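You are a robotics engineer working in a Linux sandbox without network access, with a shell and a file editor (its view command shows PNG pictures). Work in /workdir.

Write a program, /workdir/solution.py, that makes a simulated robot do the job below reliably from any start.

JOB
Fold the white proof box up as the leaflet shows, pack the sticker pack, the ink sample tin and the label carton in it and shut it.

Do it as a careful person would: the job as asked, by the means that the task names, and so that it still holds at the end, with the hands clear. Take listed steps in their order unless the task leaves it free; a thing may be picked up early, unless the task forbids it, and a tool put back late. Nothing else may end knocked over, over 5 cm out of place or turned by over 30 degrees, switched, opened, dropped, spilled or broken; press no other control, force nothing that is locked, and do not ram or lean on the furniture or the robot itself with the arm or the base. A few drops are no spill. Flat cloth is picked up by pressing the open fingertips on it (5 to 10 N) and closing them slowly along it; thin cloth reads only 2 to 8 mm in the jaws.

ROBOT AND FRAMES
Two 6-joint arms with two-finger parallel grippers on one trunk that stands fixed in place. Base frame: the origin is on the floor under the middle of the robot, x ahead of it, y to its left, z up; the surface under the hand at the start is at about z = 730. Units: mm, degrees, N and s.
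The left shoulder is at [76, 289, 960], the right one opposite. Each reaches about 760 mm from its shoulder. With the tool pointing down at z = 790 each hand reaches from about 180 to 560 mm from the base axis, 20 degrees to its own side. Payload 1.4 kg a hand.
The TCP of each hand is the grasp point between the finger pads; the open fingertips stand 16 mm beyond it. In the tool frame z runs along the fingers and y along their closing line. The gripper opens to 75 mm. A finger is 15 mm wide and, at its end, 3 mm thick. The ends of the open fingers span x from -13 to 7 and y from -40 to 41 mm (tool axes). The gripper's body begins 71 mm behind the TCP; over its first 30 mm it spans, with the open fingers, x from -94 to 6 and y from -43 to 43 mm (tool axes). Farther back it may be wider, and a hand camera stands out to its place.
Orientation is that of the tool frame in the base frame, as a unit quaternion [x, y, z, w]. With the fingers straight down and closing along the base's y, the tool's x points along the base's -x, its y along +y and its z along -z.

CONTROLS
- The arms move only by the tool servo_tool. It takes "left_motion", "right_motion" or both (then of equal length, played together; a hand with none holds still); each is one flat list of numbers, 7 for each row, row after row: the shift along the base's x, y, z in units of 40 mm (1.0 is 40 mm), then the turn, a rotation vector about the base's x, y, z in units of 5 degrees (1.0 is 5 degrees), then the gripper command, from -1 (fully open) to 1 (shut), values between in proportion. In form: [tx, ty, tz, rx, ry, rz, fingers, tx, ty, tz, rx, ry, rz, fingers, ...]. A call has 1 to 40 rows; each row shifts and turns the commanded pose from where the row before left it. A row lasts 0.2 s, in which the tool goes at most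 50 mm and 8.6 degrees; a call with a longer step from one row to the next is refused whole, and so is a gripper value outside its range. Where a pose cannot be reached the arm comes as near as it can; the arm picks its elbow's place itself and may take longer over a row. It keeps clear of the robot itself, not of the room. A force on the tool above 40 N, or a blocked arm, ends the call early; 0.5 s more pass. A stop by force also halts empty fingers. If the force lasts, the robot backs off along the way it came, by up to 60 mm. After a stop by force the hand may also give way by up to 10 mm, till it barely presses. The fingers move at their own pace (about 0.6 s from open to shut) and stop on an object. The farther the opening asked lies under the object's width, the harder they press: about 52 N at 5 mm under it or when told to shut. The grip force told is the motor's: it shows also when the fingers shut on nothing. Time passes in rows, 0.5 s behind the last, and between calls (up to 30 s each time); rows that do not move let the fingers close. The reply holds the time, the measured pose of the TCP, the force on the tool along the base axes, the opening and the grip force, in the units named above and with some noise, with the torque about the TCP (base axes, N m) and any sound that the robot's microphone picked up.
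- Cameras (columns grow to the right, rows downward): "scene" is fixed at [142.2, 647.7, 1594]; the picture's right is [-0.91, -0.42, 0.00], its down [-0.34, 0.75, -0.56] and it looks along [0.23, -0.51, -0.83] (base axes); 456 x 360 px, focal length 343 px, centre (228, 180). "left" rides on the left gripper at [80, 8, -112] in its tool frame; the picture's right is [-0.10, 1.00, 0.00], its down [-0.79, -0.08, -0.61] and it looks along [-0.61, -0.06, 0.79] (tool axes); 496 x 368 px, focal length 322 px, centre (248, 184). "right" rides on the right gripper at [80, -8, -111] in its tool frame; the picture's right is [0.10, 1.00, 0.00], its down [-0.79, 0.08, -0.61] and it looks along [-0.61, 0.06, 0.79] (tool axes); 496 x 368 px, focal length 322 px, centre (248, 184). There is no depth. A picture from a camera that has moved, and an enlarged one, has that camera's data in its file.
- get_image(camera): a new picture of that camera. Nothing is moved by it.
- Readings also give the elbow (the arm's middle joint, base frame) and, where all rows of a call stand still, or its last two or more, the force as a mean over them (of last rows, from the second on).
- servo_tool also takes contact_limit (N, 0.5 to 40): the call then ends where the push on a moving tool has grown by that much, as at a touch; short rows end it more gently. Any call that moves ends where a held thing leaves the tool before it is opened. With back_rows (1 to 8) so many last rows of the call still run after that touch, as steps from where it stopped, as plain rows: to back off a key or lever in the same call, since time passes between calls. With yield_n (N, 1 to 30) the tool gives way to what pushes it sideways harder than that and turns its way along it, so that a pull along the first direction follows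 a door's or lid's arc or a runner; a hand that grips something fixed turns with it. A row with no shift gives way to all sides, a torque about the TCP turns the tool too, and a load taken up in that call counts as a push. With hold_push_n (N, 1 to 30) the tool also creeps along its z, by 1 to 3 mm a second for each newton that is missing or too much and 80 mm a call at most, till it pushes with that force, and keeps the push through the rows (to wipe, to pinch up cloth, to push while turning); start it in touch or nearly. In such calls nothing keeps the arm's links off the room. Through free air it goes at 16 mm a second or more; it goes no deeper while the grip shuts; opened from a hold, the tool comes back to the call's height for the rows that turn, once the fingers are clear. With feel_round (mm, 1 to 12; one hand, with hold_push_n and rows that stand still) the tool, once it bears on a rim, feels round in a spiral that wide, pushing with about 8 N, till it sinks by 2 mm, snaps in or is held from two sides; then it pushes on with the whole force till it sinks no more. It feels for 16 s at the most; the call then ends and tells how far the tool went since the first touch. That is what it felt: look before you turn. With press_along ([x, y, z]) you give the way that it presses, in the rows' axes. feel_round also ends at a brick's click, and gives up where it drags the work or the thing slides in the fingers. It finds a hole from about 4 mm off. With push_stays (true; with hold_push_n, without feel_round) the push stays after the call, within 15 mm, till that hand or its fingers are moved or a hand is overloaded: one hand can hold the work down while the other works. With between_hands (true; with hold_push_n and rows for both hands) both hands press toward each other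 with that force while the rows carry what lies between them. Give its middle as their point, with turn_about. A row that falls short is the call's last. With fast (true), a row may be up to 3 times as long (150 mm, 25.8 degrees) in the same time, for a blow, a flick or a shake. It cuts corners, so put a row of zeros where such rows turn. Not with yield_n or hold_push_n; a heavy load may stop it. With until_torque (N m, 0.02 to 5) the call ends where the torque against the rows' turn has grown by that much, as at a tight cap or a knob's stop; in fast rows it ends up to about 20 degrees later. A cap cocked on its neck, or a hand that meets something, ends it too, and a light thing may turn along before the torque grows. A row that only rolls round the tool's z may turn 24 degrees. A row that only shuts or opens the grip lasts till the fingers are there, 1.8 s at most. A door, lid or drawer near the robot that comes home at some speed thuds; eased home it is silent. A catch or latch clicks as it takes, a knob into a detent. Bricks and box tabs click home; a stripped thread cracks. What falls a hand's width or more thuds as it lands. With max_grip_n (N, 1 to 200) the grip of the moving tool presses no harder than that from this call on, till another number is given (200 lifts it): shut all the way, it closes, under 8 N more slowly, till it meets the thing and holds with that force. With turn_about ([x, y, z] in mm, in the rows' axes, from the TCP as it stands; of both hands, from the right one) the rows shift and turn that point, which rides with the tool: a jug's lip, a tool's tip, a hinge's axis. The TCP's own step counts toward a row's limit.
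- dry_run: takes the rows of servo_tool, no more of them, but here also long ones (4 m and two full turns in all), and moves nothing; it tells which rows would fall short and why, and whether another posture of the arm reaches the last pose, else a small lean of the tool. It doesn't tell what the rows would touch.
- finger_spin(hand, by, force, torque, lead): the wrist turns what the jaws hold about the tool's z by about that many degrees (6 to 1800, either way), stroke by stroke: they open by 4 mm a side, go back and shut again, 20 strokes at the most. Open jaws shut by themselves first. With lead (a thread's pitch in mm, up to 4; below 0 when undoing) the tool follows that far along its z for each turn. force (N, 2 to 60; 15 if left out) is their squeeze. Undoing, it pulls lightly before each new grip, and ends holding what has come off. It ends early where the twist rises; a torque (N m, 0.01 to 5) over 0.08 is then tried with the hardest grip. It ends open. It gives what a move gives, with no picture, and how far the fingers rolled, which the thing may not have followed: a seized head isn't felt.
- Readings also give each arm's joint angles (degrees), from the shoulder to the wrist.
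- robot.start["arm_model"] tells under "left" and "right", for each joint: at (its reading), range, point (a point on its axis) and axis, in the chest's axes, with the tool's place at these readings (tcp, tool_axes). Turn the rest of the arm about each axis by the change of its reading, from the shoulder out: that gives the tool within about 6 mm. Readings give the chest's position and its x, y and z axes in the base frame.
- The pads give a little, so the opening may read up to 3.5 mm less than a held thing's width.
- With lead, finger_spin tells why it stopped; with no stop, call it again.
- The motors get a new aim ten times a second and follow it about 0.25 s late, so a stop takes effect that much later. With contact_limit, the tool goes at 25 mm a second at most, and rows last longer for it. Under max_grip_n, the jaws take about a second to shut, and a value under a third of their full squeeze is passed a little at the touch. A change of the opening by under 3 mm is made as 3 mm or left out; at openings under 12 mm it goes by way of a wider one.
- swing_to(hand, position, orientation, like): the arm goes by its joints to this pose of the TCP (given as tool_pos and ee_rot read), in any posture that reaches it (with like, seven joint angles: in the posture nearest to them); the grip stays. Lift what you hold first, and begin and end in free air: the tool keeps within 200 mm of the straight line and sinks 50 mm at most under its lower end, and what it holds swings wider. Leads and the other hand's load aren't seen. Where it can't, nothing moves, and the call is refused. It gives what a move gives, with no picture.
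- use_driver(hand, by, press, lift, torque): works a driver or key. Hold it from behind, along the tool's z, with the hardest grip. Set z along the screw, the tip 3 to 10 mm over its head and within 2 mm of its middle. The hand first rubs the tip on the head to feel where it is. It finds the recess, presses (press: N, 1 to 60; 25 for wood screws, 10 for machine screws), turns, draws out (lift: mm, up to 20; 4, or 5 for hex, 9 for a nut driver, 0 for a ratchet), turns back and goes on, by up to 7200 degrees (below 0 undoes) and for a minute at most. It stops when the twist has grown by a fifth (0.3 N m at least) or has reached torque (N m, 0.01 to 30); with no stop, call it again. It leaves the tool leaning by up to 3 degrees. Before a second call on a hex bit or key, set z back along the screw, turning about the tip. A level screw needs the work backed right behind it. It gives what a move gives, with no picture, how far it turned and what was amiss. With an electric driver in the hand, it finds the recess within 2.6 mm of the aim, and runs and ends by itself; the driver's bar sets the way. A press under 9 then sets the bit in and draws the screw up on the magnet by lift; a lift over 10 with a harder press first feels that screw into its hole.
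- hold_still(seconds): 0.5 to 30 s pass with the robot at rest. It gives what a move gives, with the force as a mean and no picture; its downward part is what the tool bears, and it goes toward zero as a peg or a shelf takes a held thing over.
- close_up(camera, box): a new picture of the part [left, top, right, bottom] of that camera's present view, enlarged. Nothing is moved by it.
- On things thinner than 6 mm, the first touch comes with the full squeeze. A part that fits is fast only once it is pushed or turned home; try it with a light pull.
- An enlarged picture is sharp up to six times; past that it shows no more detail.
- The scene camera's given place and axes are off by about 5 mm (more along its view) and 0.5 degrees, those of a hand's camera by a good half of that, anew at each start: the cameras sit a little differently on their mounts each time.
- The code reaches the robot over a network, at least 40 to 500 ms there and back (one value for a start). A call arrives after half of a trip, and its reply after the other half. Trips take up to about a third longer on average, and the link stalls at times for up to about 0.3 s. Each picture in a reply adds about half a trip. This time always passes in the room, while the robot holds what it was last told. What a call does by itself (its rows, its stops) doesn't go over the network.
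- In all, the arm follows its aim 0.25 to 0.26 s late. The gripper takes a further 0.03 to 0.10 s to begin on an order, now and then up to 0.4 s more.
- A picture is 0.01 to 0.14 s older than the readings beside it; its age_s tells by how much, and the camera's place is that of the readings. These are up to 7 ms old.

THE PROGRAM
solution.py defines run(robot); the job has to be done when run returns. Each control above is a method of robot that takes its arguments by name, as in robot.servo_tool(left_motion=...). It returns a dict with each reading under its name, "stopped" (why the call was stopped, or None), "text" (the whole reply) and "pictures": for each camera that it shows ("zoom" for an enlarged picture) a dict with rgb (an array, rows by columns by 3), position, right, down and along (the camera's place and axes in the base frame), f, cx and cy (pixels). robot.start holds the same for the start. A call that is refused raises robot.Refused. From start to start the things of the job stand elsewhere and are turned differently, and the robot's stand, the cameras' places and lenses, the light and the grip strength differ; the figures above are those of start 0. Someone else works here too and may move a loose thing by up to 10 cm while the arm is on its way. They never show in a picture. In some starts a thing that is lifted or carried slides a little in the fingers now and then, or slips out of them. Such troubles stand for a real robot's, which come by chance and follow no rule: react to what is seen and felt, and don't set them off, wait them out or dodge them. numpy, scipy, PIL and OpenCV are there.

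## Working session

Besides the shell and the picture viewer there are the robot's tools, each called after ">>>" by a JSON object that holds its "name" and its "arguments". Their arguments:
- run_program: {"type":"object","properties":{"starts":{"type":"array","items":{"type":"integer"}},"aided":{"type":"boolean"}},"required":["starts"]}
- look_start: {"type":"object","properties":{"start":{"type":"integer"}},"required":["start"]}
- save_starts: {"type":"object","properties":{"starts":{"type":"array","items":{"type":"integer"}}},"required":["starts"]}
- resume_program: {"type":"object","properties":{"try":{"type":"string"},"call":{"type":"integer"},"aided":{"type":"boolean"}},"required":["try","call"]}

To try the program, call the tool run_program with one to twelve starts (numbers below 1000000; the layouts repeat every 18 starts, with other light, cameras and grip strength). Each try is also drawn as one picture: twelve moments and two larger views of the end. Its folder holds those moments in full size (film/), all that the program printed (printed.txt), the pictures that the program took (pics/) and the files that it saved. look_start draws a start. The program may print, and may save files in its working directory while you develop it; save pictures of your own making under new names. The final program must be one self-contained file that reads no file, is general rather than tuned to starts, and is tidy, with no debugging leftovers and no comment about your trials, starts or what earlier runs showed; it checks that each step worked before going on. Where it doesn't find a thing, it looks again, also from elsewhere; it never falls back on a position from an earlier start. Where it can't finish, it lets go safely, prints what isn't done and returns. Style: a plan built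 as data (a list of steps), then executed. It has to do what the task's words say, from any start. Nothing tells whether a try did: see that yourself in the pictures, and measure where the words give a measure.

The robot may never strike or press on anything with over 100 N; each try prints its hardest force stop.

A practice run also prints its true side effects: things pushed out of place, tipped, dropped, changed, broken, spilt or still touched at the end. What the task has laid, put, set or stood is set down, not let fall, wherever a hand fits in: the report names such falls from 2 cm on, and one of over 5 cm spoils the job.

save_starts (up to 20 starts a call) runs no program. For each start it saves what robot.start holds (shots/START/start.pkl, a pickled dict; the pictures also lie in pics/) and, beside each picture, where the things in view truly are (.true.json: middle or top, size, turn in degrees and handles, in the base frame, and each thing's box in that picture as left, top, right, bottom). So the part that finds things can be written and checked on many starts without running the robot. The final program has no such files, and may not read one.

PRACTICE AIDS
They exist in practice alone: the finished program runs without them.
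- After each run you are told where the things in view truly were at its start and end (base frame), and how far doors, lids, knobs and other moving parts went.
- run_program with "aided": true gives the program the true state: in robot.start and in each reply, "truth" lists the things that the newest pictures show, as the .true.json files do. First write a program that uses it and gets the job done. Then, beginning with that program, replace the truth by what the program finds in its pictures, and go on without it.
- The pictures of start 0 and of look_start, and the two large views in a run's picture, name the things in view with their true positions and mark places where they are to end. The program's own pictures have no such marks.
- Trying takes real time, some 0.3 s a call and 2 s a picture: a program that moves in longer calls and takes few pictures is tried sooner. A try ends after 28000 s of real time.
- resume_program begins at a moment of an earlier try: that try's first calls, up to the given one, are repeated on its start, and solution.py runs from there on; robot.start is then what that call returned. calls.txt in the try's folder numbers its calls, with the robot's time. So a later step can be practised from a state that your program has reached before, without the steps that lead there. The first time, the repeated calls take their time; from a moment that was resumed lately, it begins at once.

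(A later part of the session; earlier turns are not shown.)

>>> {"name": "run_program", "arguments": {"starts": [18,19,20,21,22,23,25,26,27,30,32,34], "aided": true}}

```text
start 18: the program ran to its end; ended at 5840 s after 2777 calls; force stops 1, the hardest at 40 N; side effects: none; picture: runs/102_start18/film.png
truly, at the start (base frame, mm): white proof box middle [344.0, 166.0, 731.0], turned 32.0 degrees; sticker pack middle [461.0, -77.0, 749.0], turned -172.0 degrees; white proof box inside top [343.0, 167.0, 733.0], turned 32.0 degrees; ink sample tin middle [464.0, -165.0, 753.0], turned -175.0 degrees; label carton middle [480.0, -254.0, 752.0], turned -179.0 degrees; white proof box left front ear middle [305.0, 9.0, 731.0], turned to -0.0 degrees (shut 90.0, open 0.0); white proof box left side middle [245.0, 104.0, 731.0], turned to 0.0 degrees (shut 90.0, open 0.0); white proof box front wall middle [403.0, 71.0, 731.0], turned to -0.0 degrees (shut 90.0, open 0.0); white proof box wall top middle [418.0, 47.0, 731.0], turned to -0.0 degrees (shut 90.0, open 0.0); white proof box inner wall middle [433.0, 23.0, 731.0], turned to -0.0 degrees (shut 90.0, open 0.0); proofs board middle [469.0, -170.0, 737.0], turned -175.0 degrees; white proof box left back ear middle [186.0, 198.0, 731.0], turned to 0.0 degrees (shut 90.0, open 0.0); white proof box back wall middle [285.0, 260.0, 731.0], turned to -0.0 degrees (shut 90.0, open 0.0); white proof box right front ear middle [502.0, 132.0, 731.0], turned to -0.0 degrees (shut 90.0, open 0.0); white proof box right side middle [443.0, 228.0, 731.0], turned to -0.0 degrees (shut 90.0, open 0.0); white proof box right back ear middle [384.0, 322.0, 731.0], turned to 0.0 degrees (shut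 90.0, open 0.0)
truly, at the end (base frame, mm): white proof box middle [331.0, 86.0, 731.0], turned 7.0 degrees; sticker pack middle [461.0, -77.0, 749.0], turned -172.0 degrees; white proof box inside top [331.0, 87.0, 733.0], turned 7.0 degrees; ink sample tin middle [464.0, -166.0, 753.0], turned -175.0 degrees; label carton middle [480.0, -254.0, 752.0], turned -179.0 degrees; white proof box lid flap middle [300.0, 355.0, 847.0], turned to 60.1 degrees (shut 90.0, open 0.0); white proof box left side middle [240.0, 75.0, 757.0], turned to 89.1 degrees (shut 90.0, open 0.0); white proof box left front ear middle [279.0, -4.0, 757.0], turned to 89.6 degrees (shut 90.0, open 0.0); white proof box wall top middle [341.0, 3.0, 782.0], turned to 88.5 degrees (shut 90.0, open 0.0); white proof box left back ear middle [257.0, 164.0, 757.0], turned to 82.5 degrees (shut 90.0, open 0.0); white proof box lid middle [307.0, 289.0, 782.0], turned to 27.9 degrees (shut 90.0, open 0.0); white proof box inner wall middle [341.0, 7.0, 757.0], turned to 90.6 degrees (shut 90.0, open 0.0); white proof box front wall middle [341.0, -1.0, 757.0], turned to 89.4 degrees (shut 90.0, open 0.0); white proof box left lid wing middle [223.0, 271.0, 800.0], turned to 92.5 degrees (shut 90.0, open 0.0); white proof box right lid wing middle [393.0, 291.0, 800.0], turned to 95.0 degrees (shut 90.0, open 0.0); white proof box back wall middle [318.0, 197.0, 734.0], turned to 5.7 degrees (shut 90.0, open 0.0)
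truly, parts that move: white proof box left front ear turns from 90 (shut) to 0 (open) degrees: -0 at the start, -23.3 to 141.7 on the way, 89.6 at the end; white proof box left side turns from 90 (shut) to 0 (open) degrees: 0 at the start, 0 to 144.5 on the way, 89.1 at the end; white proof box front wall turns from 90 (shut) to 0 (open) degrees: -0 at the start, -1.2 to 92.2 on the way, 89.4 at the end; white proof box wall top turns from 90 (shut) to 0 (open) degrees: -0 at the start, -3 to 90.6 on the way, 88.5 at the end; white proof box inner wall turns from 90 (shut) to 0 (open) degrees: -0 at the start, -0 to 129 on the way, 90.6 at the end; white proof box left back ear turns from 90 (shut) to 0 (open) degrees: 0 at the start, -23.3 to 141.9 on the way, 82.5 at the end; white proof box back wall turns from 90 (shut) to 0 (open) degrees: -0 at the start, -2 to 7.2 on the way, 5.7 at the end; white proof box right front ear turns from 90 (shut) to 0 (open) degrees: -0 at the start, -27.8 to 141.3 on the way, 89.8 at the end

start 19: the program ran to its end; ended at 1810 s after 971 calls; force stops 2, the hardest at 40 N; side effects: none; picture: runs/102_start19/film.png
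truly, at the start (base frame, mm): white proof box middle [367.0, 178.0, 731.0], turned -17.0 degrees; sticker pack middle [481.0, -272.0, 749.0], turned 86.0 degrees; white proof box inside top [368.0, 180.0, 733.0], turned -17.0 degrees; ink sample tin middle [394.0, -257.0, 753.0], turned 83.0 degrees; label carton middle [304.0, -255.0, 752.0], turned 79.0 degrees; white proof box front wall middle [335.0, 71.0, 731.0], turned to -0.0 degrees (shut 90.0, open 0.0); white proof box wall top middle [327.0, 44.0, 731.0], turned to -0.0 degrees (shut 90.0, open 0.0); white proof box left front ear middle [223.0, 104.0, 731.0], turned to -0.0 degrees (shut 90.0, open 0.0); white proof box inner wall middle [319.0, 17.0, 731.0], turned to -0.0 degrees (shut 90.0, open 0.0); white proof box left side middle [255.0, 211.0, 731.0], turned to 0.0 degrees (shut 90.0, open 0.0); white proof box right front ear middle [446.0, 37.0, 731.0], turned to -0.0 degrees (shut 90.0, open 0.0); proofs board middle [389.0, -261.0, 737.0], turned 83.0 degrees; white proof box right side middle [479.0, 145.0, 731.0], turned to 0.0 degrees (shut 90.0, open 0.0); white proof box back wall middle [399.0, 285.0, 731.0], turned to -0.0 degrees (shut 90.0, open 0.0); white proof box left back ear middle [287.0, 318.0, 731.0], turned to 0.0 degrees (shut 90.0, open 0.0); white proof box right back ear middle [511.0, 251.0, 731.0], turned to 0.0 degrees (shut 90.0, open 0.0)
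truly, at the end (base frame, mm): white proof box middle [410.0, 235.0, 732.0], turned -9.0 degrees; sticker pack middle [481.0, -272.0, 749.0], turned 86.0 degrees; white proof box inside top [411.0, 237.0, 733.0], turned -9.0 degrees; ink sample tin middle [394.0, -257.0, 753.0], turned 83.0 degrees; label carton middle [304.0, -255.0, 752.0], turned 79.0 degrees; white proof box inner wall middle [392.0, 118.0, 768.0], turned to 74.4 degrees (shut 90.0, open 0.0); white proof box right front ear middle [463.0, 139.0, 760.0], turned to 83.0 degrees (shut 90.0, open 0.0); white proof box left front ear middle [333.0, 160.0, 760.0], turned to 84.9 degrees (shut 90.0, open 0.0); white proof box front wall middle [394.0, 126.0, 739.0], turned to 17.2 degrees (shut 90.0, open 0.0); proofs board middle [389.0, -261.0, 737.0], turned 83.0 degrees; white proof box left side middle [317.0, 250.0, 756.0], turned to 83.1 degrees (shut 90.0, open 0.0); white proof box right side middle [504.0, 221.0, 756.0], turned to 81.7 degrees (shut 90.0, open 0.0); white proof box right back ear middle [491.0, 311.0, 760.0], turned to 81.1 degrees (shut 90.0, open 0.0); white proof box left back ear middle [358.0, 332.0, 760.0], turned to 81.7 degrees (shut 90.0, open 0.0); white proof box back wall middle [427.0, 346.0, 731.0], turned to -0.0 degrees (shut 90.0, open 0.0); box leaflet middle [721.0, 94.0, 863.0], turned -77.0 degrees
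truly, parts that move: white proof box front wall turns from 90 (shut) to 0 (open) degrees: -0 at the start, -3.3 to 92.5 on the way, 17.2 at the end; white proof box wall top turns from 90 (shut) to 0 (open) degrees: -0 at the start, -0.2 to 83.9 on the way, 48 at the end; white proof box left front ear turns from 90 (shut) to 0 (open) degrees: -0 at the start, -9.3 to 142.4 on the way, 84.9 at the end; white proof box inner wall turns from 90 (shut) to 0 (open) degrees: -0 at the start, -0 to 126.1 on the way, 74.4 at the end; white proof box left side turns from 90 (shut) to 0 (open) degrees: 0 at the start, 0 to 139 on the way, 83.1 at the end; white proof box right front ear turns from 90 (shut) to 0 (open) degrees: -0 at the start, -18.8 to 139.3 on the way, 83 at the end; white proof box right side turns from 90 (shut) to 0 (open) degrees: 0 at the start, 0 to 144.6 on the way, 81.7 at the end; white proof box back wall turns from 90 (shut) to 0 (open) degrees: -0 at the start, -1.7 to 0.4 on the way, -0 at the end

start 20: the program ran to its end; ended at 2495 s after 1145 calls; force stops 0; side effects: none; picture: runs/102_start20/film.png
truly, at the start (base frame, mm): white proof box middle [322.0, 91.0, 731.0], turned -19.0 degrees; sticker pack middle [495.0, -217.0, 749.0], turned 105.0 degrees; white proof box inside top [323.0, 93.0, 733.0], turned -19.0 degrees; ink sample tin middle [408.0, -229.0, 753.0], turned 102.0 degrees; label carton middle [322.0, -256.0, 752.0], turned 98.0 degrees; proofs board middle [404.0, -235.0, 737.0], turned 102.0 degrees; white proof box back wall middle [360.0, 197.0, 731.0], turned to -0.0 degrees (shut 90.0, open 0.0); white proof box left side middle [212.0, 130.0, 731.0], turned to 0.0 degrees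 (shut 90.0, open 0.0); white proof box right side middle [432.0, 52.0, 731.0], turned to 0.0 degrees (shut 90.0, open 0.0); white proof box front wall middle [285.0, -14.0, 731.0], turned to -0.0 degrees (shut 90.0, open 0.0); white proof box inner wall middle [266.0, -67.0, 731.0], turned to -0.0 degrees (shut 90.0, open 0.0); white proof box left back ear middle [250.0, 235.0, 731.0], turned to 0.0 degrees (shut 90.0, open 0.0); white proof box right back ear middle [469.0, 157.0, 731.0], turned to 0.0 degrees (shut 90.0, open 0.0); white proof box wall top middle [276.0, -41.0, 731.0], turned to -0.0 degrees (shut 90.0, open 0.0); white proof box right front ear middle [395.0, -54.0, 731.0], turned to -0.0 degrees (shut 90.0, open 0.0); white proof box left front ear middle [175.0, 24.0, 731.0], turned to -0.0 degrees (shut 90.0, open 0.0)
truly, at the end (base frame, mm): white proof box middle [386.0, 181.0, 732.0], turned -10.0 degrees; sticker pack middle [495.0, -217.0, 749.0], turned 105.0 degrees; white proof box inside top [387.0, 183.0, 733.0], turned -10.0 degrees; ink sample tin middle [408.0, -229.0, 753.0], turned 102.0 degrees; label carton middle [322.0, -256.0, 752.0], turned 98.0 degrees; white proof box left back ear middle [325.0, 280.0, 767.0], turned to 84.7 degrees (shut 90.0, open 0.0); white proof box left side middle [285.0, 200.0, 754.0], turned to 62.7 degrees (shut 90.0, open 0.0); white proof box right back ear middle [468.0, 255.0, 760.0], turned to 82.1 degrees (shut 90.0, open 0.0); white proof box back wall middle [407.0, 291.0, 731.0], turned to 0.0 degrees (shut 90.0, open 0.0); white proof box right side middle [480.0, 164.0, 756.0], turned to 82.6 degrees (shut 90.0, open 0.0); white proof box right front ear middle [436.0, 85.0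, 760.0], turned to 84.3 degrees (shut 90.0, open 0.0); white proof box left front ear middle [265.0, 89.0, 754.0], turned to -0.2 degrees (shut 90.0, open 0.0); proofs board middle [404.0, -235.0, 737.0], turned 102.0 degrees; white proof box front wall middle [366.0, 71.0, 732.0], turned to -0.0 degrees (shut 90.0, open 0.0); white proof box inner wall middle [358.0, 28.0, 753.0], turned to 55.6 degrees (shut 90.0, open 0.0); white proof box wall top middle [361.0, 43.0, 732.0], turned to 4.4 degrees (shut 90.0, open 0.0)
truly, parts that move: white proof box back wall turns from 90 (shut) to 0 (open) degrees: -0 at the start, -0.6 to 3.6 on the way, 0 at the end; white proof box left side turns from 90 (shut) to 0 (open) degrees: 0 at the start, 0 to 134.4 on the way, 62.7 at the end; white proof box right side turns from 90 (shut) to 0 (open) degrees: 0 at the start, 0 to 139.5 on the way, 82.6 at the end; white proof box front wall turns from 90 (shut) to 0 (open) degrees: -0 at the start, -0.4 to 2.2 on the way, -0 at the end; white proof box inner wall turns from 90 (shut) to 0 (open) degrees: -0 at the start, -0 to 118.4 on the way, 55.6 at the end; white proof box left back ear turns from 90 (shut) to 0 (open) degrees: 0 at the start, -0.6 to 142.2 on the way, 84.7 at the end; white proof box right back ear turns from 90 (shut) to 0 (open) degrees: 0 at the start, -7.7 to 143 on the way, 82.1 at the end; white proof box wall top turns from 90 (shut) to 0 (open) degrees: -0 at the start, -0.5 to 17.1 on the way, 4.4 at the end

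start 21: the program ran to its end; ended at 3190 s after 1368 calls; force stops 0; side effects: none; picture: runs/102_start21/film.png
truly, at the start (base frame, mm): white proof box middle [504.0, 132.0, 731.0], turned -34.0 degrees; sticker pack middle [485.0, -334.0, 749.0], turned -37.0 degrees; white proof box inside top [505.0, 133.0, 733.0], turned -34.0 degrees; ink sample tin middle [546.0, -270.0, 753.0], turned -40.0 degrees; label carton middle [597.0, -196.0, 752.0], turned -44.0 degrees; white proof box left front ear middle [345.0, 103.0, 731.0], turned to -0.0 degrees (shut 90.0, open 0.0); white proof box inner wall middle [411.0, -8.0, 731.0], turned to 0.0 degrees (shut 90.0, open 0.0); white proof box wall top middle [426.0, 15.0, 731.0], turned to -0.0 degrees (shut 90.0, open 0.0); white proof box front wall middle [442.0, 38.0, 731.0], turned to -0.0 degrees (shut 90.0, open 0.0); white proof box left side middle [407.0, 196.0, 731.0], turned to 0.0 degrees (shut 90.0, open 0.0); white proof box right front ear middle [539.0, -27.0, 731.0], turned to -0.0 degrees (shut 90.0, open 0.0); white proof box left back ear middle [469.0, 289.0, 731.0], turned to 0.0 degrees (shut 90.0, open 0.0); white proof box right side middle [601.0, 67.0, 731.0], turned to 0.0 degrees (shut 90.0, open 0.0); white proof box back wall middle [566.0, 225.0, 731.0], turned to -0.0 degrees (shut 90.0, open 0.0)
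truly, at the end (base frame, mm): white proof box middle [408.0, 39.0, 732.0], turned 0.0 degrees; sticker pack middle [485.0, -334.0, 749.0], turned -37.0 degrees; white proof box inside top [408.0, 41.0, 733.0], turned 0.0 degrees; ink sample tin middle [546.0, -270.0, 753.0], turned -40.0 degrees; label carton middle [597.0, -196.0, 752.0], turned -44.0 degrees; white proof box left side middle [316.0, 39.0, 757.0], turned to 88.8 degrees (shut 90.0, open 0.0); white proof box left front ear middle [345.0, -44.0, 757.0], turned to 89.6 degrees (shut 90.0, open 0.0); white proof box wall top middle [408.0, -45.0, 782.0], turned to 81.2 degrees (shut 90.0, open 0.0); white proof box lid flap middle [409.0, 317.0, 832.0], turned to 60.5 degrees (shut 90.0, open 0.0); white proof box left back ear middle [344.0, 130.0, 757.0], turned to 74.2 degrees (shut 90.0, open 0.0); white proof box inner wall middle [408.0, -41.0, 758.0], turned to 97.8 degrees (shut 90.0, open 0.0); white proof box front wall middle [408.0, -48.0, 757.0], turned to 89.5 degrees (shut 90.0, open 0.0); white proof box left lid wing middle [322.0, 240.0, 790.0], turned to 88.8 degrees (shut 90.0, open 0.0); white proof box back wall middle [409.0, 151.0, 732.0], turned to -0.4 degrees (shut 90.0, open 0.0); white proof box right side middle [500.0, 39.0, 757.0], turned to 88.8 degrees (shut 90.0, open 0.0); white proof box right back ear middle [473.0, 126.0, 757.0], turned to 81.9 degrees (shut 90.0, open 0.0)
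truly, parts that move: white proof box left front ear turns from 90 (shut) to 0 (open) degrees: -0 at the start, -13.4 to 142.3 on the way, 89.6 at the end; white proof box inner wall turns from 90 (shut) to 0 (open) degrees: 0 at the start, 0 to 120.8 on the way, 97.8 at the end; white proof box wall top turns from 90 (shut) to 0 (open) degrees: -0 at the start, -0.2 to 81.8 on the way, 81.2 at the end; white proof box front wall turns from 90 (shut) to 0 (open) degrees: -0 at the start, -2.3 to 91.7 on the way, 89.5 at the end; white proof box left side turns from 90 (shut) to 0 (open) degrees: 0 at the start, 0 to 141 on the way, 88.8 at the end; white proof box right front ear turns from 90 (shut) to 0 (open) degrees: -0 at the start, -27.7 to 142.3 on the way, 89.6 at the end; white proof box left back ear turns from 90 (shut) to 0 (open) degrees: 0 at the start, -13.3 to 135 on the way, 74.2 at the end; white proof box right side turns from 90 (shut) to 0 (open) degrees: 0 at the start, 0 to 147.5 on the way, 88.8 at the end

start 22: the program ran to its end; ended at 3433 s after 1614 calls; force stops 2, the hardest at 45 N; side effects: none; picture: runs/102_start22/film.png
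truly, at the start (base frame, mm): white proof box middle [451.0, 147.0, 731.0], turned -10.0 degrees; sticker pack middle [724.0, -247.0, 749.0], turned 71.0 degrees; white proof box inside top [451.0, 149.0, 733.0], turned -10.0 degrees; ink sample tin middle [645.0, -210.0, 753.0], turned 68.0 degrees; label carton middle [558.0, -185.0, 752.0], turned 64.0 degrees; white proof box left front ear middle [317.0, 56.0, 731.0], turned to -0.0 degrees (shut 90.0, open 0.0); white proof box left side middle [336.0, 167.0, 731.0], turned to 0.0 degrees (shut 90.0, open 0.0); white proof box front wall middle [432.0, 37.0, 731.0], turned to -0.0 degrees (shut 90.0, open 0.0); white proof box wall top middle [427.0, 9.0, 731.0], turned to -0.0 degrees (shut 90.0, open 0.0); white proof box inner wall middle [422.0, -19.0, 731.0], turned to -0.0 degrees (shut 90.0, open 0.0); white proof box left back ear middle [355.0, 277.0, 731.0], turned to 0.0 degrees (shut 90.0, open 0.0); white proof box back wall middle [470.0, 257.0, 731.0], turned to -0.0 degrees (shut 90.0, open 0.0); white proof box right front ear middle [546.0, 16.0, 731.0], turned to -0.0 degrees (shut 90.0, open 0.0); white proof box right side middle [566.0, 127.0, 731.0], turned to 0.0 degrees (shut 90.0, open 0.0); white proof box left lid wing middle [384.0, 384.0, 731.0], turned to 0.0 degrees (shut 90.0, open 0.0); white proof box right back ear middle [585.0, 236.0, 731.0], turned to 0.0 degrees (shut 90.0, open 0.0)
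truly, at the end (base frame, mm): white proof box middle [418.0, 16.0, 731.0], turned -1.0 degrees; sticker pack middle [724.0, -247.0, 749.0], turned 71.0 degrees; white proof box inside top [418.0, 18.0, 733.0], turned -1.0 degrees; ink sample tin middle [645.0, -210.0, 753.0], turned 68.0 degrees; label carton middle [558.0, -185.0, 752.0], turned 64.0 degrees; white proof box left side middle [326.0, 18.0, 757.0], turned to 89.4 degrees (shut 90.0, open 0.0); white proof box left front ear middle [353.0, -66.0, 757.0], turned to 89.6 degrees (shut 90.0, open 0.0); white proof box wall top middle [416.0, -67.0, 782.0], turned to 89.4 degrees (shut 90.0, open 0.0); white proof box left back ear middle [356.0, 104.0, 757.0], turned to 84.2 degrees (shut 90.0, open 0.0); white proof box inner wall middle [416.0, -64.0, 757.0], turned to 89.8 degrees (shut 90.0, open 0.0); white proof box front wall middle [415.0, -71.0, 757.0], turned to 89.4 degrees (shut 90.0, open 0.0); white proof box lid flap middle [424.0, 285.0, 852.0], turned to 54.1 degrees (shut 90.0, open 0.0); white proof box left lid wing middle [334.0, 212.0, 801.0], turned to 86.0 degrees (shut 90.0, open 0.0); white proof box back wall middle [420.0, 128.0, 734.0], turned to 5.3 degrees (shut 90.0, open 0.0); white proof box right side middle [509.0, 14.0, 757.0], turned to 89.2 degrees (shut 90.0, open 0.0); white proof box right back ear middle [484.0, 100.0, 757.0], turned to 85.0 degrees (shut 90.0, open 0.0)
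truly, parts that move: white proof box left front ear turns from 90 (shut) to 0 (open) degrees: -0 at the start, -6.2 to 142.6 on the way, 89.6 at the end; white proof box left side turns from 90 (shut) to 0 (open) degrees: 0 at the start, 0 to 137.5 on the way, 89.4 at the end; white proof box front wall turns from 90 (shut) to 0 (open) degrees: -0 at the start, -1.3 to 97.8 on the way, 89.4 at the end; white proof box wall top turns from 90 (shut) to 0 (open) degrees: -0 at the start, -0.3 to 91.2 on the way, 89.4 at the end; white proof box inner wall turns from 90 (shut) to 0 (open) degrees: -0 at the start, -0 to 124.1 on the way, 89.8 at the end; white proof box left back ear turns from 90 (shut) to 0 (open) degrees: 0 at the start, -6.2 to 142.5 on the way, 84.2 at the end; white proof box back wall turns from 90 (shut) to 0 (open) degrees: -0 at the start, -1.1 to 6.7 on the way, 5.3 at the end; white proof box right front ear turns from 90 (shut) to 0 (open) degrees: -0 at the start, -23 to 142 on the way, 89.6 at the end

start 23: the program ran to its end; ended at 2106 s after 1107 calls; force stops 0; side effects: none; picture: runs/102_start23/film.png
truly, at the start (base frame, mm): white proof box middle [410.0, 108.0, 731.0], turned -23.0 degrees; sticker pack middle [542.0, -231.0, 749.0], turned 101.0 degrees; white proof box inside top [411.0, 110.0, 733.0], turned -23.0 degrees; ink sample tin middle [454.0, -239.0, 753.0], turned 98.0 degrees; label carton middle [366.0, -262.0, 752.0], turned 94.0 degrees; proofs board middle [450.0, -245.0, 737.0], turned 98.0 degrees; white proof box left side middle [303.0, 154.0, 731.0], turned to 0.0 degrees (shut 90.0, open 0.0); white proof box left front ear middle [259.0, 51.0, 731.0], turned to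 -0.0 degrees (shut 90.0, open 0.0); white proof box front wall middle [366.0, 6.0, 731.0], turned to -0.0 degrees (shut 90.0, open 0.0); white proof box wall top middle [355.0, -21.0, 731.0], turned to -0.0 degrees (shut 90.0, open 0.0); white proof box left back ear middle [347.0, 256.0, 731.0], turned to 0.0 degrees (shut 90.0, open 0.0); white proof box inner wall middle [344.0, -46.0, 731.0], turned to -0.0 degrees (shut 90.0, open 0.0); white proof box back wall middle [454.0, 211.0, 731.0], turned to -0.0 degrees (shut 90.0, open 0.0); white proof box right side middle [517.0, 62.0, 731.0], turned to 0.0 degrees (shut 90.0, open 0.0); white proof box right front ear middle [473.0, -41.0, 731.0], turned to -0.0 degrees (shut 90.0, open 0.0); white proof box right back ear middle [561.0, 164.0, 731.0], turned to 0.0 degrees (shut 90.0, open 0.0)
truly, at the end (base frame, mm): white proof box middle [460.0, 227.0, 732.0], turned -13.0 degrees; sticker pack middle [542.0, -231.0, 749.0], turned 101.0 degrees; white proof box inside top [461.0, 229.0, 733.0], turned -13.0 degrees; ink sample tin middle [454.0, -239.0, 753.0], turned 98.0 degrees; label carton middle [366.0, -262.0, 752.0], turned 94.0 degrees; white proof box inner wall middle [434.0, 114.0, 764.0], turned to 81.7 degrees (shut 90.0, open 0.0); white proof box left front ear middle [370.0, 168.0, 765.0], turned to 99.8 degrees (shut 90.0, open 0.0); white proof box right front ear middle [504.0, 135.0, 757.0], turned to 97.3 degrees (shut 90.0, open 0.0); white proof box wall top middle [429.0, 94.0, 748.0], turned to 51.3 degrees (shut 90.0, open 0.0); white proof box front wall middle [435.0, 119.0, 738.0], turned to 15.1 degrees (shut 90.0, open 0.0); white proof box right side middle [550.0, 206.0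, 757.0], turned to 88.3 degrees (shut 90.0, open 0.0); white proof box left side middle [362.0, 250.0, 755.0], turned to 68.3 degrees (shut 90.0, open 0.0); white proof box left back ear middle [408.0, 329.0, 765.0], turned to 81.5 degrees (shut 90.0, open 0.0); white proof box right back ear middle [543.0, 297.0, 757.0], turned to 82.8 degrees (shut 90.0, open 0.0); proofs board middle [450.0, -245.0, 737.0], turned 98.0 degrees; white proof box back wall middle [486.0, 336.0, 732.0], turned to -0.0 degrees (shut 90.0, open 0.0)
truly, parts that move: white proof box left side turns from 90 (shut) to 0 (open) degrees: 0 at the start, 0 to 142.6 on the way, 68.3 at the end; white proof box left front ear turns from 90 (shut) to 0 (open) degrees: -0 at the start, -18.2 to 169.1 on the way, 99.8 at the end; white proof box front wall turns from 90 (shut) to 0 (open) degrees: -0 at the start, -1.9 to 93.1 on the way, 15.1 at the end; white proof box wall top turns from 90 (shut) to 0 (open) degrees: -0 at the start, -0.4 to 88.5 on the way, 51.3 at the end; white proof box left back ear turns from 90 (shut) to 0 (open) degrees: 0 at the start, -18.2 to 142.4 on the way, 81.5 at the end; white proof box inner wall turns from 90 (shut) to 0 (open) degrees: -0 at the start, -0 to 137.5 on the way, 81.7 at the end; white proof box back wall turns from 90 (shut) to 0 (open) degrees: -0 at the start, -1.6 to 1.4 on the way, -0 at the end; white proof box right side turns from 90 (shut) to 0 (open) degrees: 0 at the start, 0 to 147.8 on the way, 88.3 at the end

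start 25: the program ran to its end; ended at 1098 s after 500 calls; force stops 2, the hardest at 44 N; side effects: none; picture: runs/102_start25/film.png
truly, at the start (base frame, mm): white proof box middle [381.0, 82.0, 731.0], turned -11.0 degrees; sticker pack middle [390.0, -270.0, 749.0], turned 167.0 degrees; white proof box inside top [381.0, 84.0, 733.0], turned -11.0 degrees; ink sample tin middle [361.0, -353.0, 753.0], turned 164.0 degrees; label carton middle [344.0, -442.0, 752.0], turned 160.0 degrees; proofs board middle [364.0, -359.0, 737.0], turned 164.0 degrees; white proof box left front ear middle [245.0, -6.0, 731.0], turned to -0.0 degrees (shut 90.0, open 0.0); white proof box front wall middle [359.0, -28.0, 731.0], turned to -0.0 degrees (shut 90.0, open 0.0); white proof box wall top middle [354.0, -55.0, 731.0], turned to -0.0 degrees (shut 90.0, open 0.0); white proof box left side middle [266.0, 105.0, 731.0], turned to 0.0 degrees (shut 90.0, open 0.0); white proof box inner wall middle [348.0, -83.0, 731.0], turned to -0.0 degrees (shut 90.0, open 0.0); white proof box right front ear middle [474.0, -51.0, 731.0], turned to -0.0 degrees (shut 90.0, open 0.0); white proof box left back ear middle [288.0, 214.0, 731.0], turned to 0.0 degrees (shut 90.0, open 0.0); white proof box right side middle [495.0, 60.0, 731.0], turned to 0.0 degrees (shut 90.0, open 0.0); white proof box back wall middle [402.0, 192.0, 731.0], turned to -0.0 degrees (shut 90.0, open 0.0); white proof box right back ear middle [517.0, 169.0, 731.0], turned to 0.0 degrees (shut 90.0, open 0.0)
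truly, at the end (base frame, mm): white proof box middle [470.0, 51.0, 733.0], turned -75.0 degrees; sticker pack middle [390.0, -270.0, 749.0], turned 167.0 degrees; white proof box inside top [471.0, 52.0, 734.0], turned -75.0 degrees; ink sample tin middle [361.0, -353.0, 753.0], turned 164.0 degrees; label carton middle [344.0, -442.0, 752.0], turned 160.0 degrees; proofs board middle [364.0, -359.0, 737.0], turned 164.0 degrees; white proof box left front ear middle [336.0, 116.0, 756.0], turned to -5.5 degrees (shut 90.0, open 0.0); white proof box left side middle [445.0, 143.0, 757.0], turned to 82.5 degrees (shut 90.0, open 0.0); white proof box wall top middle [335.0, 14.0, 732.0], turned to 0.2 degrees (shut 90.0, open 0.0); white proof box front wall middle [362.0, 22.0, 732.0], turned to 0.4 degrees (shut 90.0, open 0.0); white proof box inner wall middle [308.0, 7.0, 733.0], turned to 0.1 degrees (shut 90.0, open 0.0); white proof box right front ear middle [386.0, -69.0, 758.0], turned to -1.1 degrees (shut 90.0, open 0.0); white proof box left back ear middle [537.0, 139.0, 761.0], turned to 80.7 degrees (shut 90.0, open 0.0); white proof box right side middle [494.0, -39.0, 759.0], turned to 85.9 degrees (shut 90.0, open 0.0); white proof box right back ear middle [571.0, 11.0, 761.0], turned to 80.9 degrees (shut 90.0, open 0.0); white proof box back wall middle [578.0, 80.0, 733.0], turned to -0.0 degrees (shut 90.0, open 0.0)
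truly, parts that move: white proof box left front ear turns from 90 (shut) to 0 (open) degrees: -0 at the start, -18.6 to 0.1 on the way, -5.5 at the end; white proof box front wall turns from 90 (shut) to 0 (open) degrees: -0 at the start, -7.1 to 0.4 on the way, 0.4 at the end; white proof box wall top turns from 90 (shut) to 0 (open) degrees: -0 at the start, -1 to 0.5 on the way, 0.2 at the end; white proof box left side turns from 90 (shut) to 0 (open) degrees: 0 at the start, 0 to 142.7 on the way, 82.5 at the end; white proof box inner wall turns from 90 (shut) to 0 (open) degrees: -0 at the start, -0.5 to 1.1 on the way, 0.1 at the end; white proof box right front ear turns from 90 (shut) to 0 (open) degrees: -0 at the start, -21 to -0 on the way, -1.1 at the end; white proof box left back ear turns from 90 (shut) to 0 (open) degrees: 0 at the start, -18.5 to 142.3 on the way, 80.7 at the end; white proof box right side turns from 90 (shut) to 0 (open) degrees: 0 at the start, 0 to 143.7 on the way, 85.9 at the end

start 26: the program ran to its end; ended at 2907 s after 1202 calls; force stops 0; side effects: proof box is still touched; picture: runs/102_start26/film.png
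truly, at the start (base frame, mm): white proof box middle [425.0, 293.0, 731.0], turned 5.0 degrees; sticker pack middle [408.0, -102.0, 749.0], turned 131.0 degrees; white proof box inside top [425.0, 295.0, 733.0], turned 5.0 degrees; ink sample tin middle [336.0, -153.0, 753.0], turned 128.0 degrees; label carton middle [271.0, -215.0, 752.0], turned 124.0 degrees; proofs board middle [335.0, -160.0, 737.0], turned 128.0 degrees; white proof box left front ear middle [319.0, 171.0, 731.0], turned to -0.0 degrees (shut 90.0, open 0.0); white proof box left side middle [309.0, 283.0, 731.0], turned to 0.0 degrees (shut 90.0, open 0.0); white proof box front wall middle [435.0, 182.0, 731.0], turned to -0.0 degrees (shut 90.0, open 0.0); white proof box wall top middle [437.0, 153.0, 731.0], turned to -0.0 degrees (shut 90.0, open 0.0); white proof box inner wall middle [440.0, 126.0, 731.0], turned to -0.0 degrees (shut 90.0, open 0.0); white proof box left back ear middle [300.0, 394.0, 731.0], turned to 0.0 degrees (shut 90.0, open 0.0); white proof box back wall middle [416.0, 404.0, 731.0], turned to -0.0 degrees (shut 90.0, open 0.0); white proof box right front ear middle [551.0, 191.0, 731.0], turned to -0.0 degrees (shut 90.0, open 0.0); white proof box right side middle [541.0, 303.0, 731.0], turned to 0.0 degrees (shut 90.0, open 0.0); box leaflet middle [674.0, 191.0, 863.0], turned -98.0 degrees
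truly, at the end (base frame, mm): white proof box middle [351.0, 141.0, 731.0], turned -7.0 degrees; sticker pack middle [408.0, -102.0, 749.0], turned 131.0 degrees; white proof box inside top [351.0, 142.0, 733.0], turned -7.0 degrees; ink sample tin middle [336.0, -153.0, 753.0], turned 128.0 degrees; label carton middle [271.0, -215.0, 752.0], turned 124.0 degrees; white proof box inner wall middle [341.0, 61.0, 757.0], turned to 89.9 degrees (shut 90.0, open 0.0); white proof box front wall middle [340.0, 54.0, 757.0], turned to 89.4 degrees (shut 90.0, open 0.0); white proof box wall top middle [340.0, 58.0, 782.0], turned to 89.3 degrees (shut 90.0, open 0.0); white proof box left front ear middle [278.0, 66.0, 757.0], turned to 89.6 degrees (shut 90.0, open 0.0); white proof box right side middle [442.0, 129.0, 757.0], turned to 89.1 degrees (shut 90.0, open 0.0); white proof box left side middle [260.0, 152.0, 757.0], turned to 89.3 degrees (shut 90.0, open 0.0); white proof box right back ear middle [425.0, 219.0, 757.0], turned to 81.9 degrees (shut 90.0, open 0.0); white proof box left back ear middle [298.0, 235.0, 757.0], turned to 81.8 degrees (shut 90.0, open 0.0); white proof box back wall middle [365.0, 251.0, 734.0], turned to 5.2 degrees (shut 90.0, open 0.0); white proof box lid flap middle [385.0, 412.0, 844.0], turned to 59.6 degrees (shut 90.0, open 0.0); white proof box left lid wing middle [292.0, 347.0, 798.0], turned to 97.9 degrees (shut 90.0, open 0.0)
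truly, parts that move: white proof box left front ear turns from 90 (shut) to 0 (open) degrees: -0 at the start, -14.9 to 142.7 on the way, 89.6 at the end; white proof box left side turns from 90 (shut) to 0 (open) degrees: 0 at the start, 0 to 141.7 on the way, 89.3 at the end; white proof box front wall turns from 90 (shut) to 0 (open) degrees: -0 at the start, -1.2 to 91 on the way, 89.4 at the end; white proof box wall top turns from 90 (shut) to 0 (open) degrees: -0 at the start, -0.3 to 91 on the way, 89.3 at the end; white proof box inner wall turns from 90 (shut) to 0 (open) degrees: -0 at the start, -0 to 124.9 on the way, 89.9 at the end; white proof box left back ear turns from 90 (shut) to 0 (open) degrees: 0 at the start, -14.9 to 141.6 on the way, 81.8 at the end; white proof box back wall turns from 90 (shut) to 0 (open) degrees: -0 at the start, -1.5 to 5.9 on the way, 5.2 at the end; white proof box right front ear turns from 90 (shut) to 0 (open) degrees: -0 at the start, -8.6 to 140.4 on the way, 89.6 at the end

start 27: the program ran to its end; ended at 1363 s after 621 calls; force stops 2, the hardest at 40 N; side effects: none; picture: runs/102_start27/film.png
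truly, at the start (base frame, mm): white proof box middle [474.0, 153.0, 731.0], turned -15.0 degrees; sticker pack middle [500.0, -378.0, 749.0], turned 29.0 degrees; white proof box inside top [475.0, 154.0, 733.0], turned -15.0 degrees; ink sample tin middle [466.0, -297.0, 753.0], turned 26.0 degrees; label carton middle [419.0, -220.0, 752.0], turned 22.0 degrees; white proof box left front ear middle [333.0, 74.0, 731.0], turned to -0.0 degrees (shut 90.0, open 0.0); white proof box left side middle [362.0, 182.0, 731.0], turned to 0.0 degrees (shut 90.0, open 0.0); white proof box wall top middle [439.0, 17.0, 731.0], turned to -0.0 degrees (shut 90.0, open 0.0); white proof box inner wall middle [432.0, -10.0, 731.0], turned to -0.0 degrees (shut 90.0, open 0.0); white proof box front wall middle [446.0, 45.0, 731.0], turned to -0.0 degrees (shut 90.0, open 0.0); white proof box left back ear middle [390.0, 290.0, 731.0], turned to 0.0 degrees (shut 90.0, open 0.0); proofs board middle [460.0, -294.0, 737.0], turned 26.0 degrees; white proof box right front ear middle [559.0, 14.0, 731.0], turned to -0.0 degrees (shut 90.0, open 0.0); white proof box back wall middle [503.0, 261.0, 731.0], turned to -0.0 degrees (shut 90.0, open 0.0); white proof box right side middle [587.0, 123.0, 731.0], turned to 0.0 degrees (shut 90.0, open 0.0)
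truly, at the end (base frame, mm): white proof box middle [400.0, 201.0, 732.0], turned 0.0 degrees; sticker pack middle [500.0, -378.0, 749.0], turned 29.0 degrees; white proof box inside top [400.0, 203.0, 733.0], turned 0.0 degrees; ink sample tin middle [466.0, -297.0, 753.0], turned 26.0 degrees; label carton middle [419.0, -220.0, 752.0], turned 22.0 degrees; white proof box left side middle [303.0, 202.0, 756.0], turned to 78.2 degrees (shut 90.0, open 0.0); white proof box left back ear middle [331.0, 288.0, 762.0], turned to 83.9 degrees (shut 90.0, open 0.0); white proof box left front ear middle [332.0, 116.0, 762.0], turned to 85.1 degrees (shut 90.0, open 0.0); white proof box inner wall middle [400.0, 88.0, 803.0], turned to 26.8 degrees (shut 90.0, open 0.0); white proof box wall top middle [400.0, 85.0, 776.0], turned to 16.8 degrees (shut 90.0, open 0.0); white proof box front wall middle [400.0, 100.0, 752.0], turned to 55.2 degrees (shut 90.0, open 0.0); white proof box back wall middle [400.0, 313.0, 732.0], turned to -0.0 degrees (shut 90.0, open 0.0); white proof box right back ear middle [470.0, 289.0, 762.0], turned to 79.7 degrees (shut 90.0, open 0.0); white proof box right front ear middle [468.0, 115.0, 762.0], turned to 84.7 degrees (shut 90.0, open 0.0); white proof box right side middle [497.0, 201.0, 756.0], turned to 78.0 degrees (shut 90.0, open 0.0); proofs board middle [460.0, -294.0, 737.0], turned 26.0 degrees
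truly, parts that move: white proof box left front ear turns from 90 (shut) to 0 (open) degrees: -0 at the start, -12 to 142.8 on the way, 85.1 at the end; white proof box left side turns from 90 (shut) to 0 (open) degrees: 0 at the start, 0 to 140.3 on the way, 78.2 at the end; white proof box wall top turns from 90 (shut) to 0 (open) degrees: -0 at the start, -0.1 to 34.2 on the way, 16.8 at the end; white proof box inner wall turns from 90 (shut) to 0 (open) degrees: -0 at the start, -0 to 49.6 on the way, 26.8 at the end; white proof box front wall turns from 90 (shut) to 0 (open) degrees: -0 at the start, -2.2 to 97.1 on the way, 55.2 at the end; white proof box left back ear turns from 90 (shut) to 0 (open) degrees: 0 at the start, -12 to 142.8 on the way, 83.9 at the end; white proof box right front ear turns from 90 (shut) to 0 (open) degrees: -0 at the start, -27 to 142.2 on the way, 84.7 at the end; white proof box back wall turns from 90 (shut) to 0 (open) degrees: -0 at the start, -0.3 to 0.5 on the way, -0 at the end

start 30: the program ran to its end; ended at 1398 s after 650 calls; force stops 0; side effects: none; picture: runs/102_start30/film.png
truly, at the start (base frame, mm): white proof box middle [481.0, 125.0, 731.0], turned 36.0 degrees; sticker pack middle [351.0, -285.0, 749.0], turned -76.0 degrees; white proof box inside top [480.0, 126.0, 733.0], turned 36.0 degrees; ink sample tin middle [438.0, -273.0, 753.0], turned -79.0 degrees; label carton middle [525.0, -247.0, 752.0], turned -83.0 degrees; white proof box left back ear middle [322.0, 147.0, 731.0], turned to 0.0 degrees (shut 90.0, open 0.0); white proof box left side middle [387.0, 56.0, 731.0], turned to 0.0 degrees (shut 90.0, open 0.0); white proof box left lid wing middle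 [265.0, 242.0, 731.0], turned to 0.0 degrees (shut 90.0, open 0.0); white proof box left front ear middle [453.0, -35.0, 731.0], turned to -0.0 degrees (shut 90.0, open 0.0); white proof box back wall middle [416.0, 215.0, 731.0], turned to -0.0 degrees (shut 90.0, open 0.0); proofs board middle [442.0, -267.0, 737.0], turned -79.0 degrees; white proof box lid middle [354.0, 302.0, 731.0], turned to 0.0 degrees (shut 90.0, open 0.0); white proof box front wall middle [547.0, 34.0, 731.0], turned to -0.0 degrees (shut 90.0, open 0.0); white proof box wall top middle [564.0, 11.0, 731.0], turned to -0.0 degrees (shut 90.0, open 0.0); white proof box inner wall middle [580.0, -11.0, 731.0], turned to -0.0 degrees (shut 90.0, open 0.0); white proof box lid flap middle [294.0, 384.0, 731.0], turned to 0.0 degrees (shut 90.0, open 0.0)
truly, at the end (base frame, mm): white proof box middle [407.0, 171.0, 732.0], turned -11.0 degrees; sticker pack middle [351.0, -285.0, 749.0], turned -76.0 degrees; white proof box inside top [407.0, 173.0, 733.0], turned -11.0 degrees; ink sample tin middle [438.0, -273.0, 753.0], turned -79.0 degrees; label carton middle [525.0, -247.0, 752.0], turned -83.0 degrees; white proof box left back ear middle [348.0, 271.0, 766.0], turned to 82.3 degrees (shut 90.0, open 0.0); white proof box left side middle [307.0, 190.0, 754.0], turned to 65.4 degrees (shut 90.0, open 0.0); white proof box inner wall middle [384.0, 52.0, 803.0], turned to 23.3 degrees (shut 90.0, open 0.0); white proof box right back ear middle [495.0, 243.0, 764.0], turned to 82.1 degrees (shut 90.0, open 0.0); white proof box wall top middle [385.0, 57.0, 776.0], turned to 1.3 degrees (shut 90.0, open 0.0); white proof box back wall middle [428.0, 281.0, 732.0], turned to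 -0.0 degrees (shut 90.0, open 0.0); white proof box front wall middle [388.0, 72.0, 753.0], turned to 56.7 degrees (shut 90.0, open 0.0); white proof box right side middle [505.0, 152.0, 755.0], turned to 71.9 degrees (shut 90.0, open 0.0); white proof box left front ear middle [282.0, 81.0, 752.0], turned to -8.9 degrees (shut 90.0, open 0.0); white proof box right front ear middle [461.0, 74.0, 764.0], turned to 87.5 degrees (shut 90.0, open 0.0); proofs board middle [442.0, -267.0, 737.0], turned -79.0 degrees
truly, parts that move: white proof box left back ear turns from 90 (shut) to 0 (open) degrees: 0 at the start, -22 to 141.8 on the way, 82.3 at the end; white proof box left side turns from 90 (shut) to 0 (open) degrees: 0 at the start, 0 to 144 on the way, 65.4 at the end; white proof box left lid wing turns from 90 (shut) to 0 (open) degrees: 0 at the start, 0 to 0.1 on the way, 0.1 at the end; white proof box left front ear turns from 90 (shut) to 0 (open) degrees: -0 at the start, -22 to 0.1 on the way, -8.9 at the end; white proof box back wall turns from 90 (shut) to 0 (open) degrees: -0 at the start, -1.4 to 0.3 on the way, -0 at the end; white proof box lid turns from 90 (shut) to 0 (open) degrees: 0 at the start, -0.1 to 0.2 on the way, -0 at the end; white proof box front wall turns from 90 (shut) to 0 (open) degrees: -0 at the start, -1.4 to 104.5 on the way, 56.7 at the end; white proof box wall top turns from 90 (shut) to 0 (open) degrees: -0 at the start, -0.2 to 9.9 on the way, 1.3 at the end

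start 32: the program ran to its end; ended at 3108 s after 1839 calls; force stops 3, the hardest at 40 N; side effects: none; picture: runs/102_start32/film.png
truly, at the start (base frame, mm): white proof box middle [484.0, 165.0, 731.0], turned -13.0 degrees; sticker pack middle [419.0, -212.0, 749.0], turned -62.0 degrees; white proof box inside top [484.0, 166.0, 733.0], turned -13.0 degrees; ink sample tin middle [502.0, -180.0, 753.0], turned -65.0 degrees; label carton middle [580.0, -134.0, 752.0], turned -69.0 degrees; white proof box left side middle [370.0, 191.0, 731.0], turned to 0.0 degrees (shut 90.0, open 0.0); white proof box left front ear middle [345.0, 81.0, 731.0], turned to -0.0 degrees (shut 90.0, open 0.0); white proof box front wall middle [459.0, 56.0, 731.0], turned to -0.0 degrees (shut 90.0, open 0.0); white proof box left back ear middle [396.0, 299.0, 731.0], turned to 0.0 degrees (shut 90.0, open 0.0); white proof box wall top middle [453.0, 28.0, 731.0], turned to -0.0 degrees (shut 90.0, open 0.0); white proof box inner wall middle [446.0, 1.0, 731.0], turned to -0.0 degrees (shut 90.0, open 0.0); white proof box back wall middle [509.0, 274.0, 731.0], turned to -0.0 degrees (shut 90.0, open 0.0); white proof box right side middle [598.0, 139.0, 731.0], turned to 0.0 degrees (shut 90.0, open 0.0); white proof box right front ear middle [572.0, 29.0, 731.0], turned to -0.0 degrees (shut 90.0, open 0.0); white proof box left lid wing middle [430.0, 405.0, 731.0], turned to 0.0 degrees (shut 90.0, open 0.0); white proof box right back ear middle [623.0, 247.0, 731.0], turned to 0.0 degrees (shut 90.0, open 0.0)
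truly, at the end (base frame, mm): white proof box middle [380.0, 146.0, 732.0], turned -7.0 degrees; sticker pack middle [419.0, -212.0, 749.0], turned -62.0 degrees; white proof box inside top [380.0, 148.0, 733.0], turned -7.0 degrees; ink sample tin middle [502.0, -180.0, 753.0], turned -65.0 degrees; label carton middle [580.0, -134.0, 752.0], turned -69.0 degrees; white proof box left back ear middle [325.0, 241.0, 759.0], turned to 80.6 degrees (shut 90.0, open 0.0); white proof box left side middle [287.0, 157.0, 757.0], turned to 85.1 degrees (shut 90.0, open 0.0); white proof box right back ear middle [454.0, 226.0, 757.0], turned to 81.0 degrees (shut 90.0, open 0.0); white proof box inner wall middle [369.0, 46.0, 792.0], turned to 76.3 degrees (shut 90.0, open 0.0); white proof box right side middle [472.0, 136.0, 757.0], turned to 88.4 degrees (shut 90.0, open 0.0); white proof box back wall middle [393.0, 257.0, 732.0], turned to -0.0 degrees (shut 90.0, open 0.0); white proof box left front ear middle [306.0, 68.0, 759.0], turned to 84.9 degrees (shut 90.0, open 0.0); white proof box right front ear middle [433.0, 54.0, 757.0], turned to 86.1 degrees (shut 90.0, open 0.0); white proof box front wall middle [369.0, 44.0, 751.0], turned to 51.6 degrees (shut 90.0, open 0.0); white proof box lid middle [405.0, 363.0, 731.0], turned to 0.0 degrees (shut 90.0, open 0.0); white proof box left lid wing middle [300.0, 378.0, 732.0], turned to 0.2 degrees (shut 90.0, open 0.0)
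truly, parts that move: white proof box left side turns from 90 (shut) to 0 (open) degrees: 0 at the start, 0 to 142.3 on the way, 85.1 at the end; white proof box left front ear turns from 90 (shut) to 0 (open) degrees: -0 at the start, -17.3 to 142.2 on the way, 84.9 at the end; white proof box front wall turns from 90 (shut) to 0 (open) degrees: -0 at the start, -1 to 92.6 on the way, 51.6 at the end; white proof box left back ear turns from 90 (shut) to 0 (open) degrees: 0 at the start, -17.3 to 142.7 on the way, 80.6 at the end; white proof box wall top turns from 90 (shut) to 0 (open) degrees: -0 at the start, -2.1 to 89.7 on the way, 13.6 at the end; white proof box inner wall turns from 90 (shut) to 0 (open) degrees: -0 at the start, -0 to 131.5 on the way, 76.3 at the end; white proof box back wall turns from 90 (shut) to 0 (open) degrees: -0 at the start, -2.6 to 0.7 on the way, -0 at the end; white proof box right side turns from 90 (shut) to 0 (open) degrees: 0 at the start, 0 to 147.6 on the way, 88.4 at the end

start 34: the program ran to its end; ended at 2603 s after 1369 calls; force stops 1, the hardest at 40 N; side effects: none; picture: runs/102_start34/film.png
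truly, at the start (base frame, mm): white proof box middle [454.0, 100.0, 731.0], turned -12.0 degrees; sticker pack middle [530.0, -173.0, 749.0], turned -135.0 degrees; white proof box inside top [454.0, 102.0, 733.0], turned -12.0 degrees; ink sample tin middle [585.0, -242.0, 753.0], turned -138.0 degrees; label carton middle [651.0, -303.0, 752.0], turned -142.0 degrees; white proof box left side middle [339.0, 123.0, 731.0], turned to 0.0 degrees (shut 90.0, open 0.0); white proof box left front ear middle [317.0, 13.0, 731.0], turned to -0.0 degrees (shut 90.0, open 0.0); white proof box left back ear middle [362.0, 232.0, 731.0], turned to 0.0 degrees (shut 90.0, open 0.0); white proof box front wall middle [431.0, -9.0, 731.0], turned to -0.0 degrees (shut 90.0, open 0.0); white proof box wall top middle [425.0, -37.0, 731.0], turned to -0.0 degrees (shut 90.0, open 0.0); white proof box back wall middle [476.0, 210.0, 731.0], turned to -0.0 degrees (shut 90.0, open 0.0); white proof box inner wall middle [420.0, -65.0, 731.0], turned to -0.0 degrees (shut 90.0, open 0.0); white proof box left lid wing middle [394.0, 338.0, 731.0], turned to 0.0 degrees (shut 90.0, open 0.0); white proof box right side middle [568.0, 77.0, 731.0], turned to 0.0 degrees (shut 90.0, open 0.0); white proof box right front ear middle [545.0, -34.0, 731.0], turned to -0.0 degrees (shut 90.0, open 0.0); white proof box lid middle [497.0, 314.0, 731.0], turned to 0.0 degrees (shut 90.0, open 0.0)
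truly, at the end (base frame, mm): white proof box middle [475.0, 200.0, 732.0], turned -14.0 degrees; sticker pack middle [530.0, -173.0, 749.0], turned -135.0 degrees; white proof box inside top [475.0, 202.0, 733.0], turned -14.0 degrees; ink sample tin middle [585.0, -242.0, 753.0], turned -138.0 degrees; label carton middle [651.0, -303.0, 752.0], turned -142.0 degrees; white proof box left side middle [380.0, 224.0, 756.0], turned to 77.1 degrees (shut 90.0, open 0.0); white proof box left back ear middle [428.0, 303.0, 762.0], turned to 80.4 degrees (shut 90.0, open 0.0); white proof box left front ear middle [352.0, 115.0, 756.0], turned to -0.1 degrees (shut 90.0, open 0.0); white proof box right side middle [566.0, 177.0, 757.0], turned to 83.4 degrees (shut 90.0, open 0.0); white proof box right back ear middle [561.0, 267.0, 760.0], turned to 82.7 degrees (shut 90.0, open 0.0); white proof box inner wall middle [438.0, 57.0, 761.0], turned to 17.9 degrees (shut 90.0, open 0.0); white proof box front wall middle [447.0, 92.0, 732.0], turned to 0.0 degrees (shut 90.0, open 0.0); white proof box back wall middle [502.0, 308.0, 732.0], turned to 0.0 degrees (shut 90.0, open 0.0); white proof box wall top middle [440.0, 66.0, 734.0], turned to 54.4 degrees (shut 90.0, open 0.0); white proof box right front ear middle [544.0, 67.0, 756.0], turned to -12.9 degrees (shut 90.0, open 0.0); white proof box lid middle [529.0, 411.0, 732.0], turned to -0.0 degrees (shut 90.0, open 0.0)
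truly, parts that move: white proof box left side turns from 90 (shut) to 0 (open) degrees: 0 at the start, 0 to 140.5 on the way, 77.1 at the end; white proof box left front ear turns from 90 (shut) to 0 (open) degrees: -0 at the start, -13.7 to -0 on the way, -0.1 at the end; white proof box left back ear turns from 90 (shut) to 0 (open) degrees: 0 at the start, -13.7 to 142.6 on the way, 80.4 at the end; white proof box front wall turns from 90 (shut) to 0 (open) degrees: -0 at the start, -0.1 to 2.3 on the way, 0 at the end; white proof box wall top turns from 90 (shut) to 0 (open) degrees: -0 at the start, -0.2 to 116 on the way, 54.4 at the end; white proof box back wall turns from 90 (shut) to 0 (open) degrees: -0 at the start, -0.6 to 1.3 on the way, 0 at the end; white proof box inner wall turns from 90 (shut) to 0 (open) degrees: -0 at the start, -0 to 46.2 on the way, 17.9 at the end; white proof box left lid wing turns from 90 (shut) to 0 (open) degrees: 0 at the start, 0 to 0.2 on the way, 0.2 at the end
```

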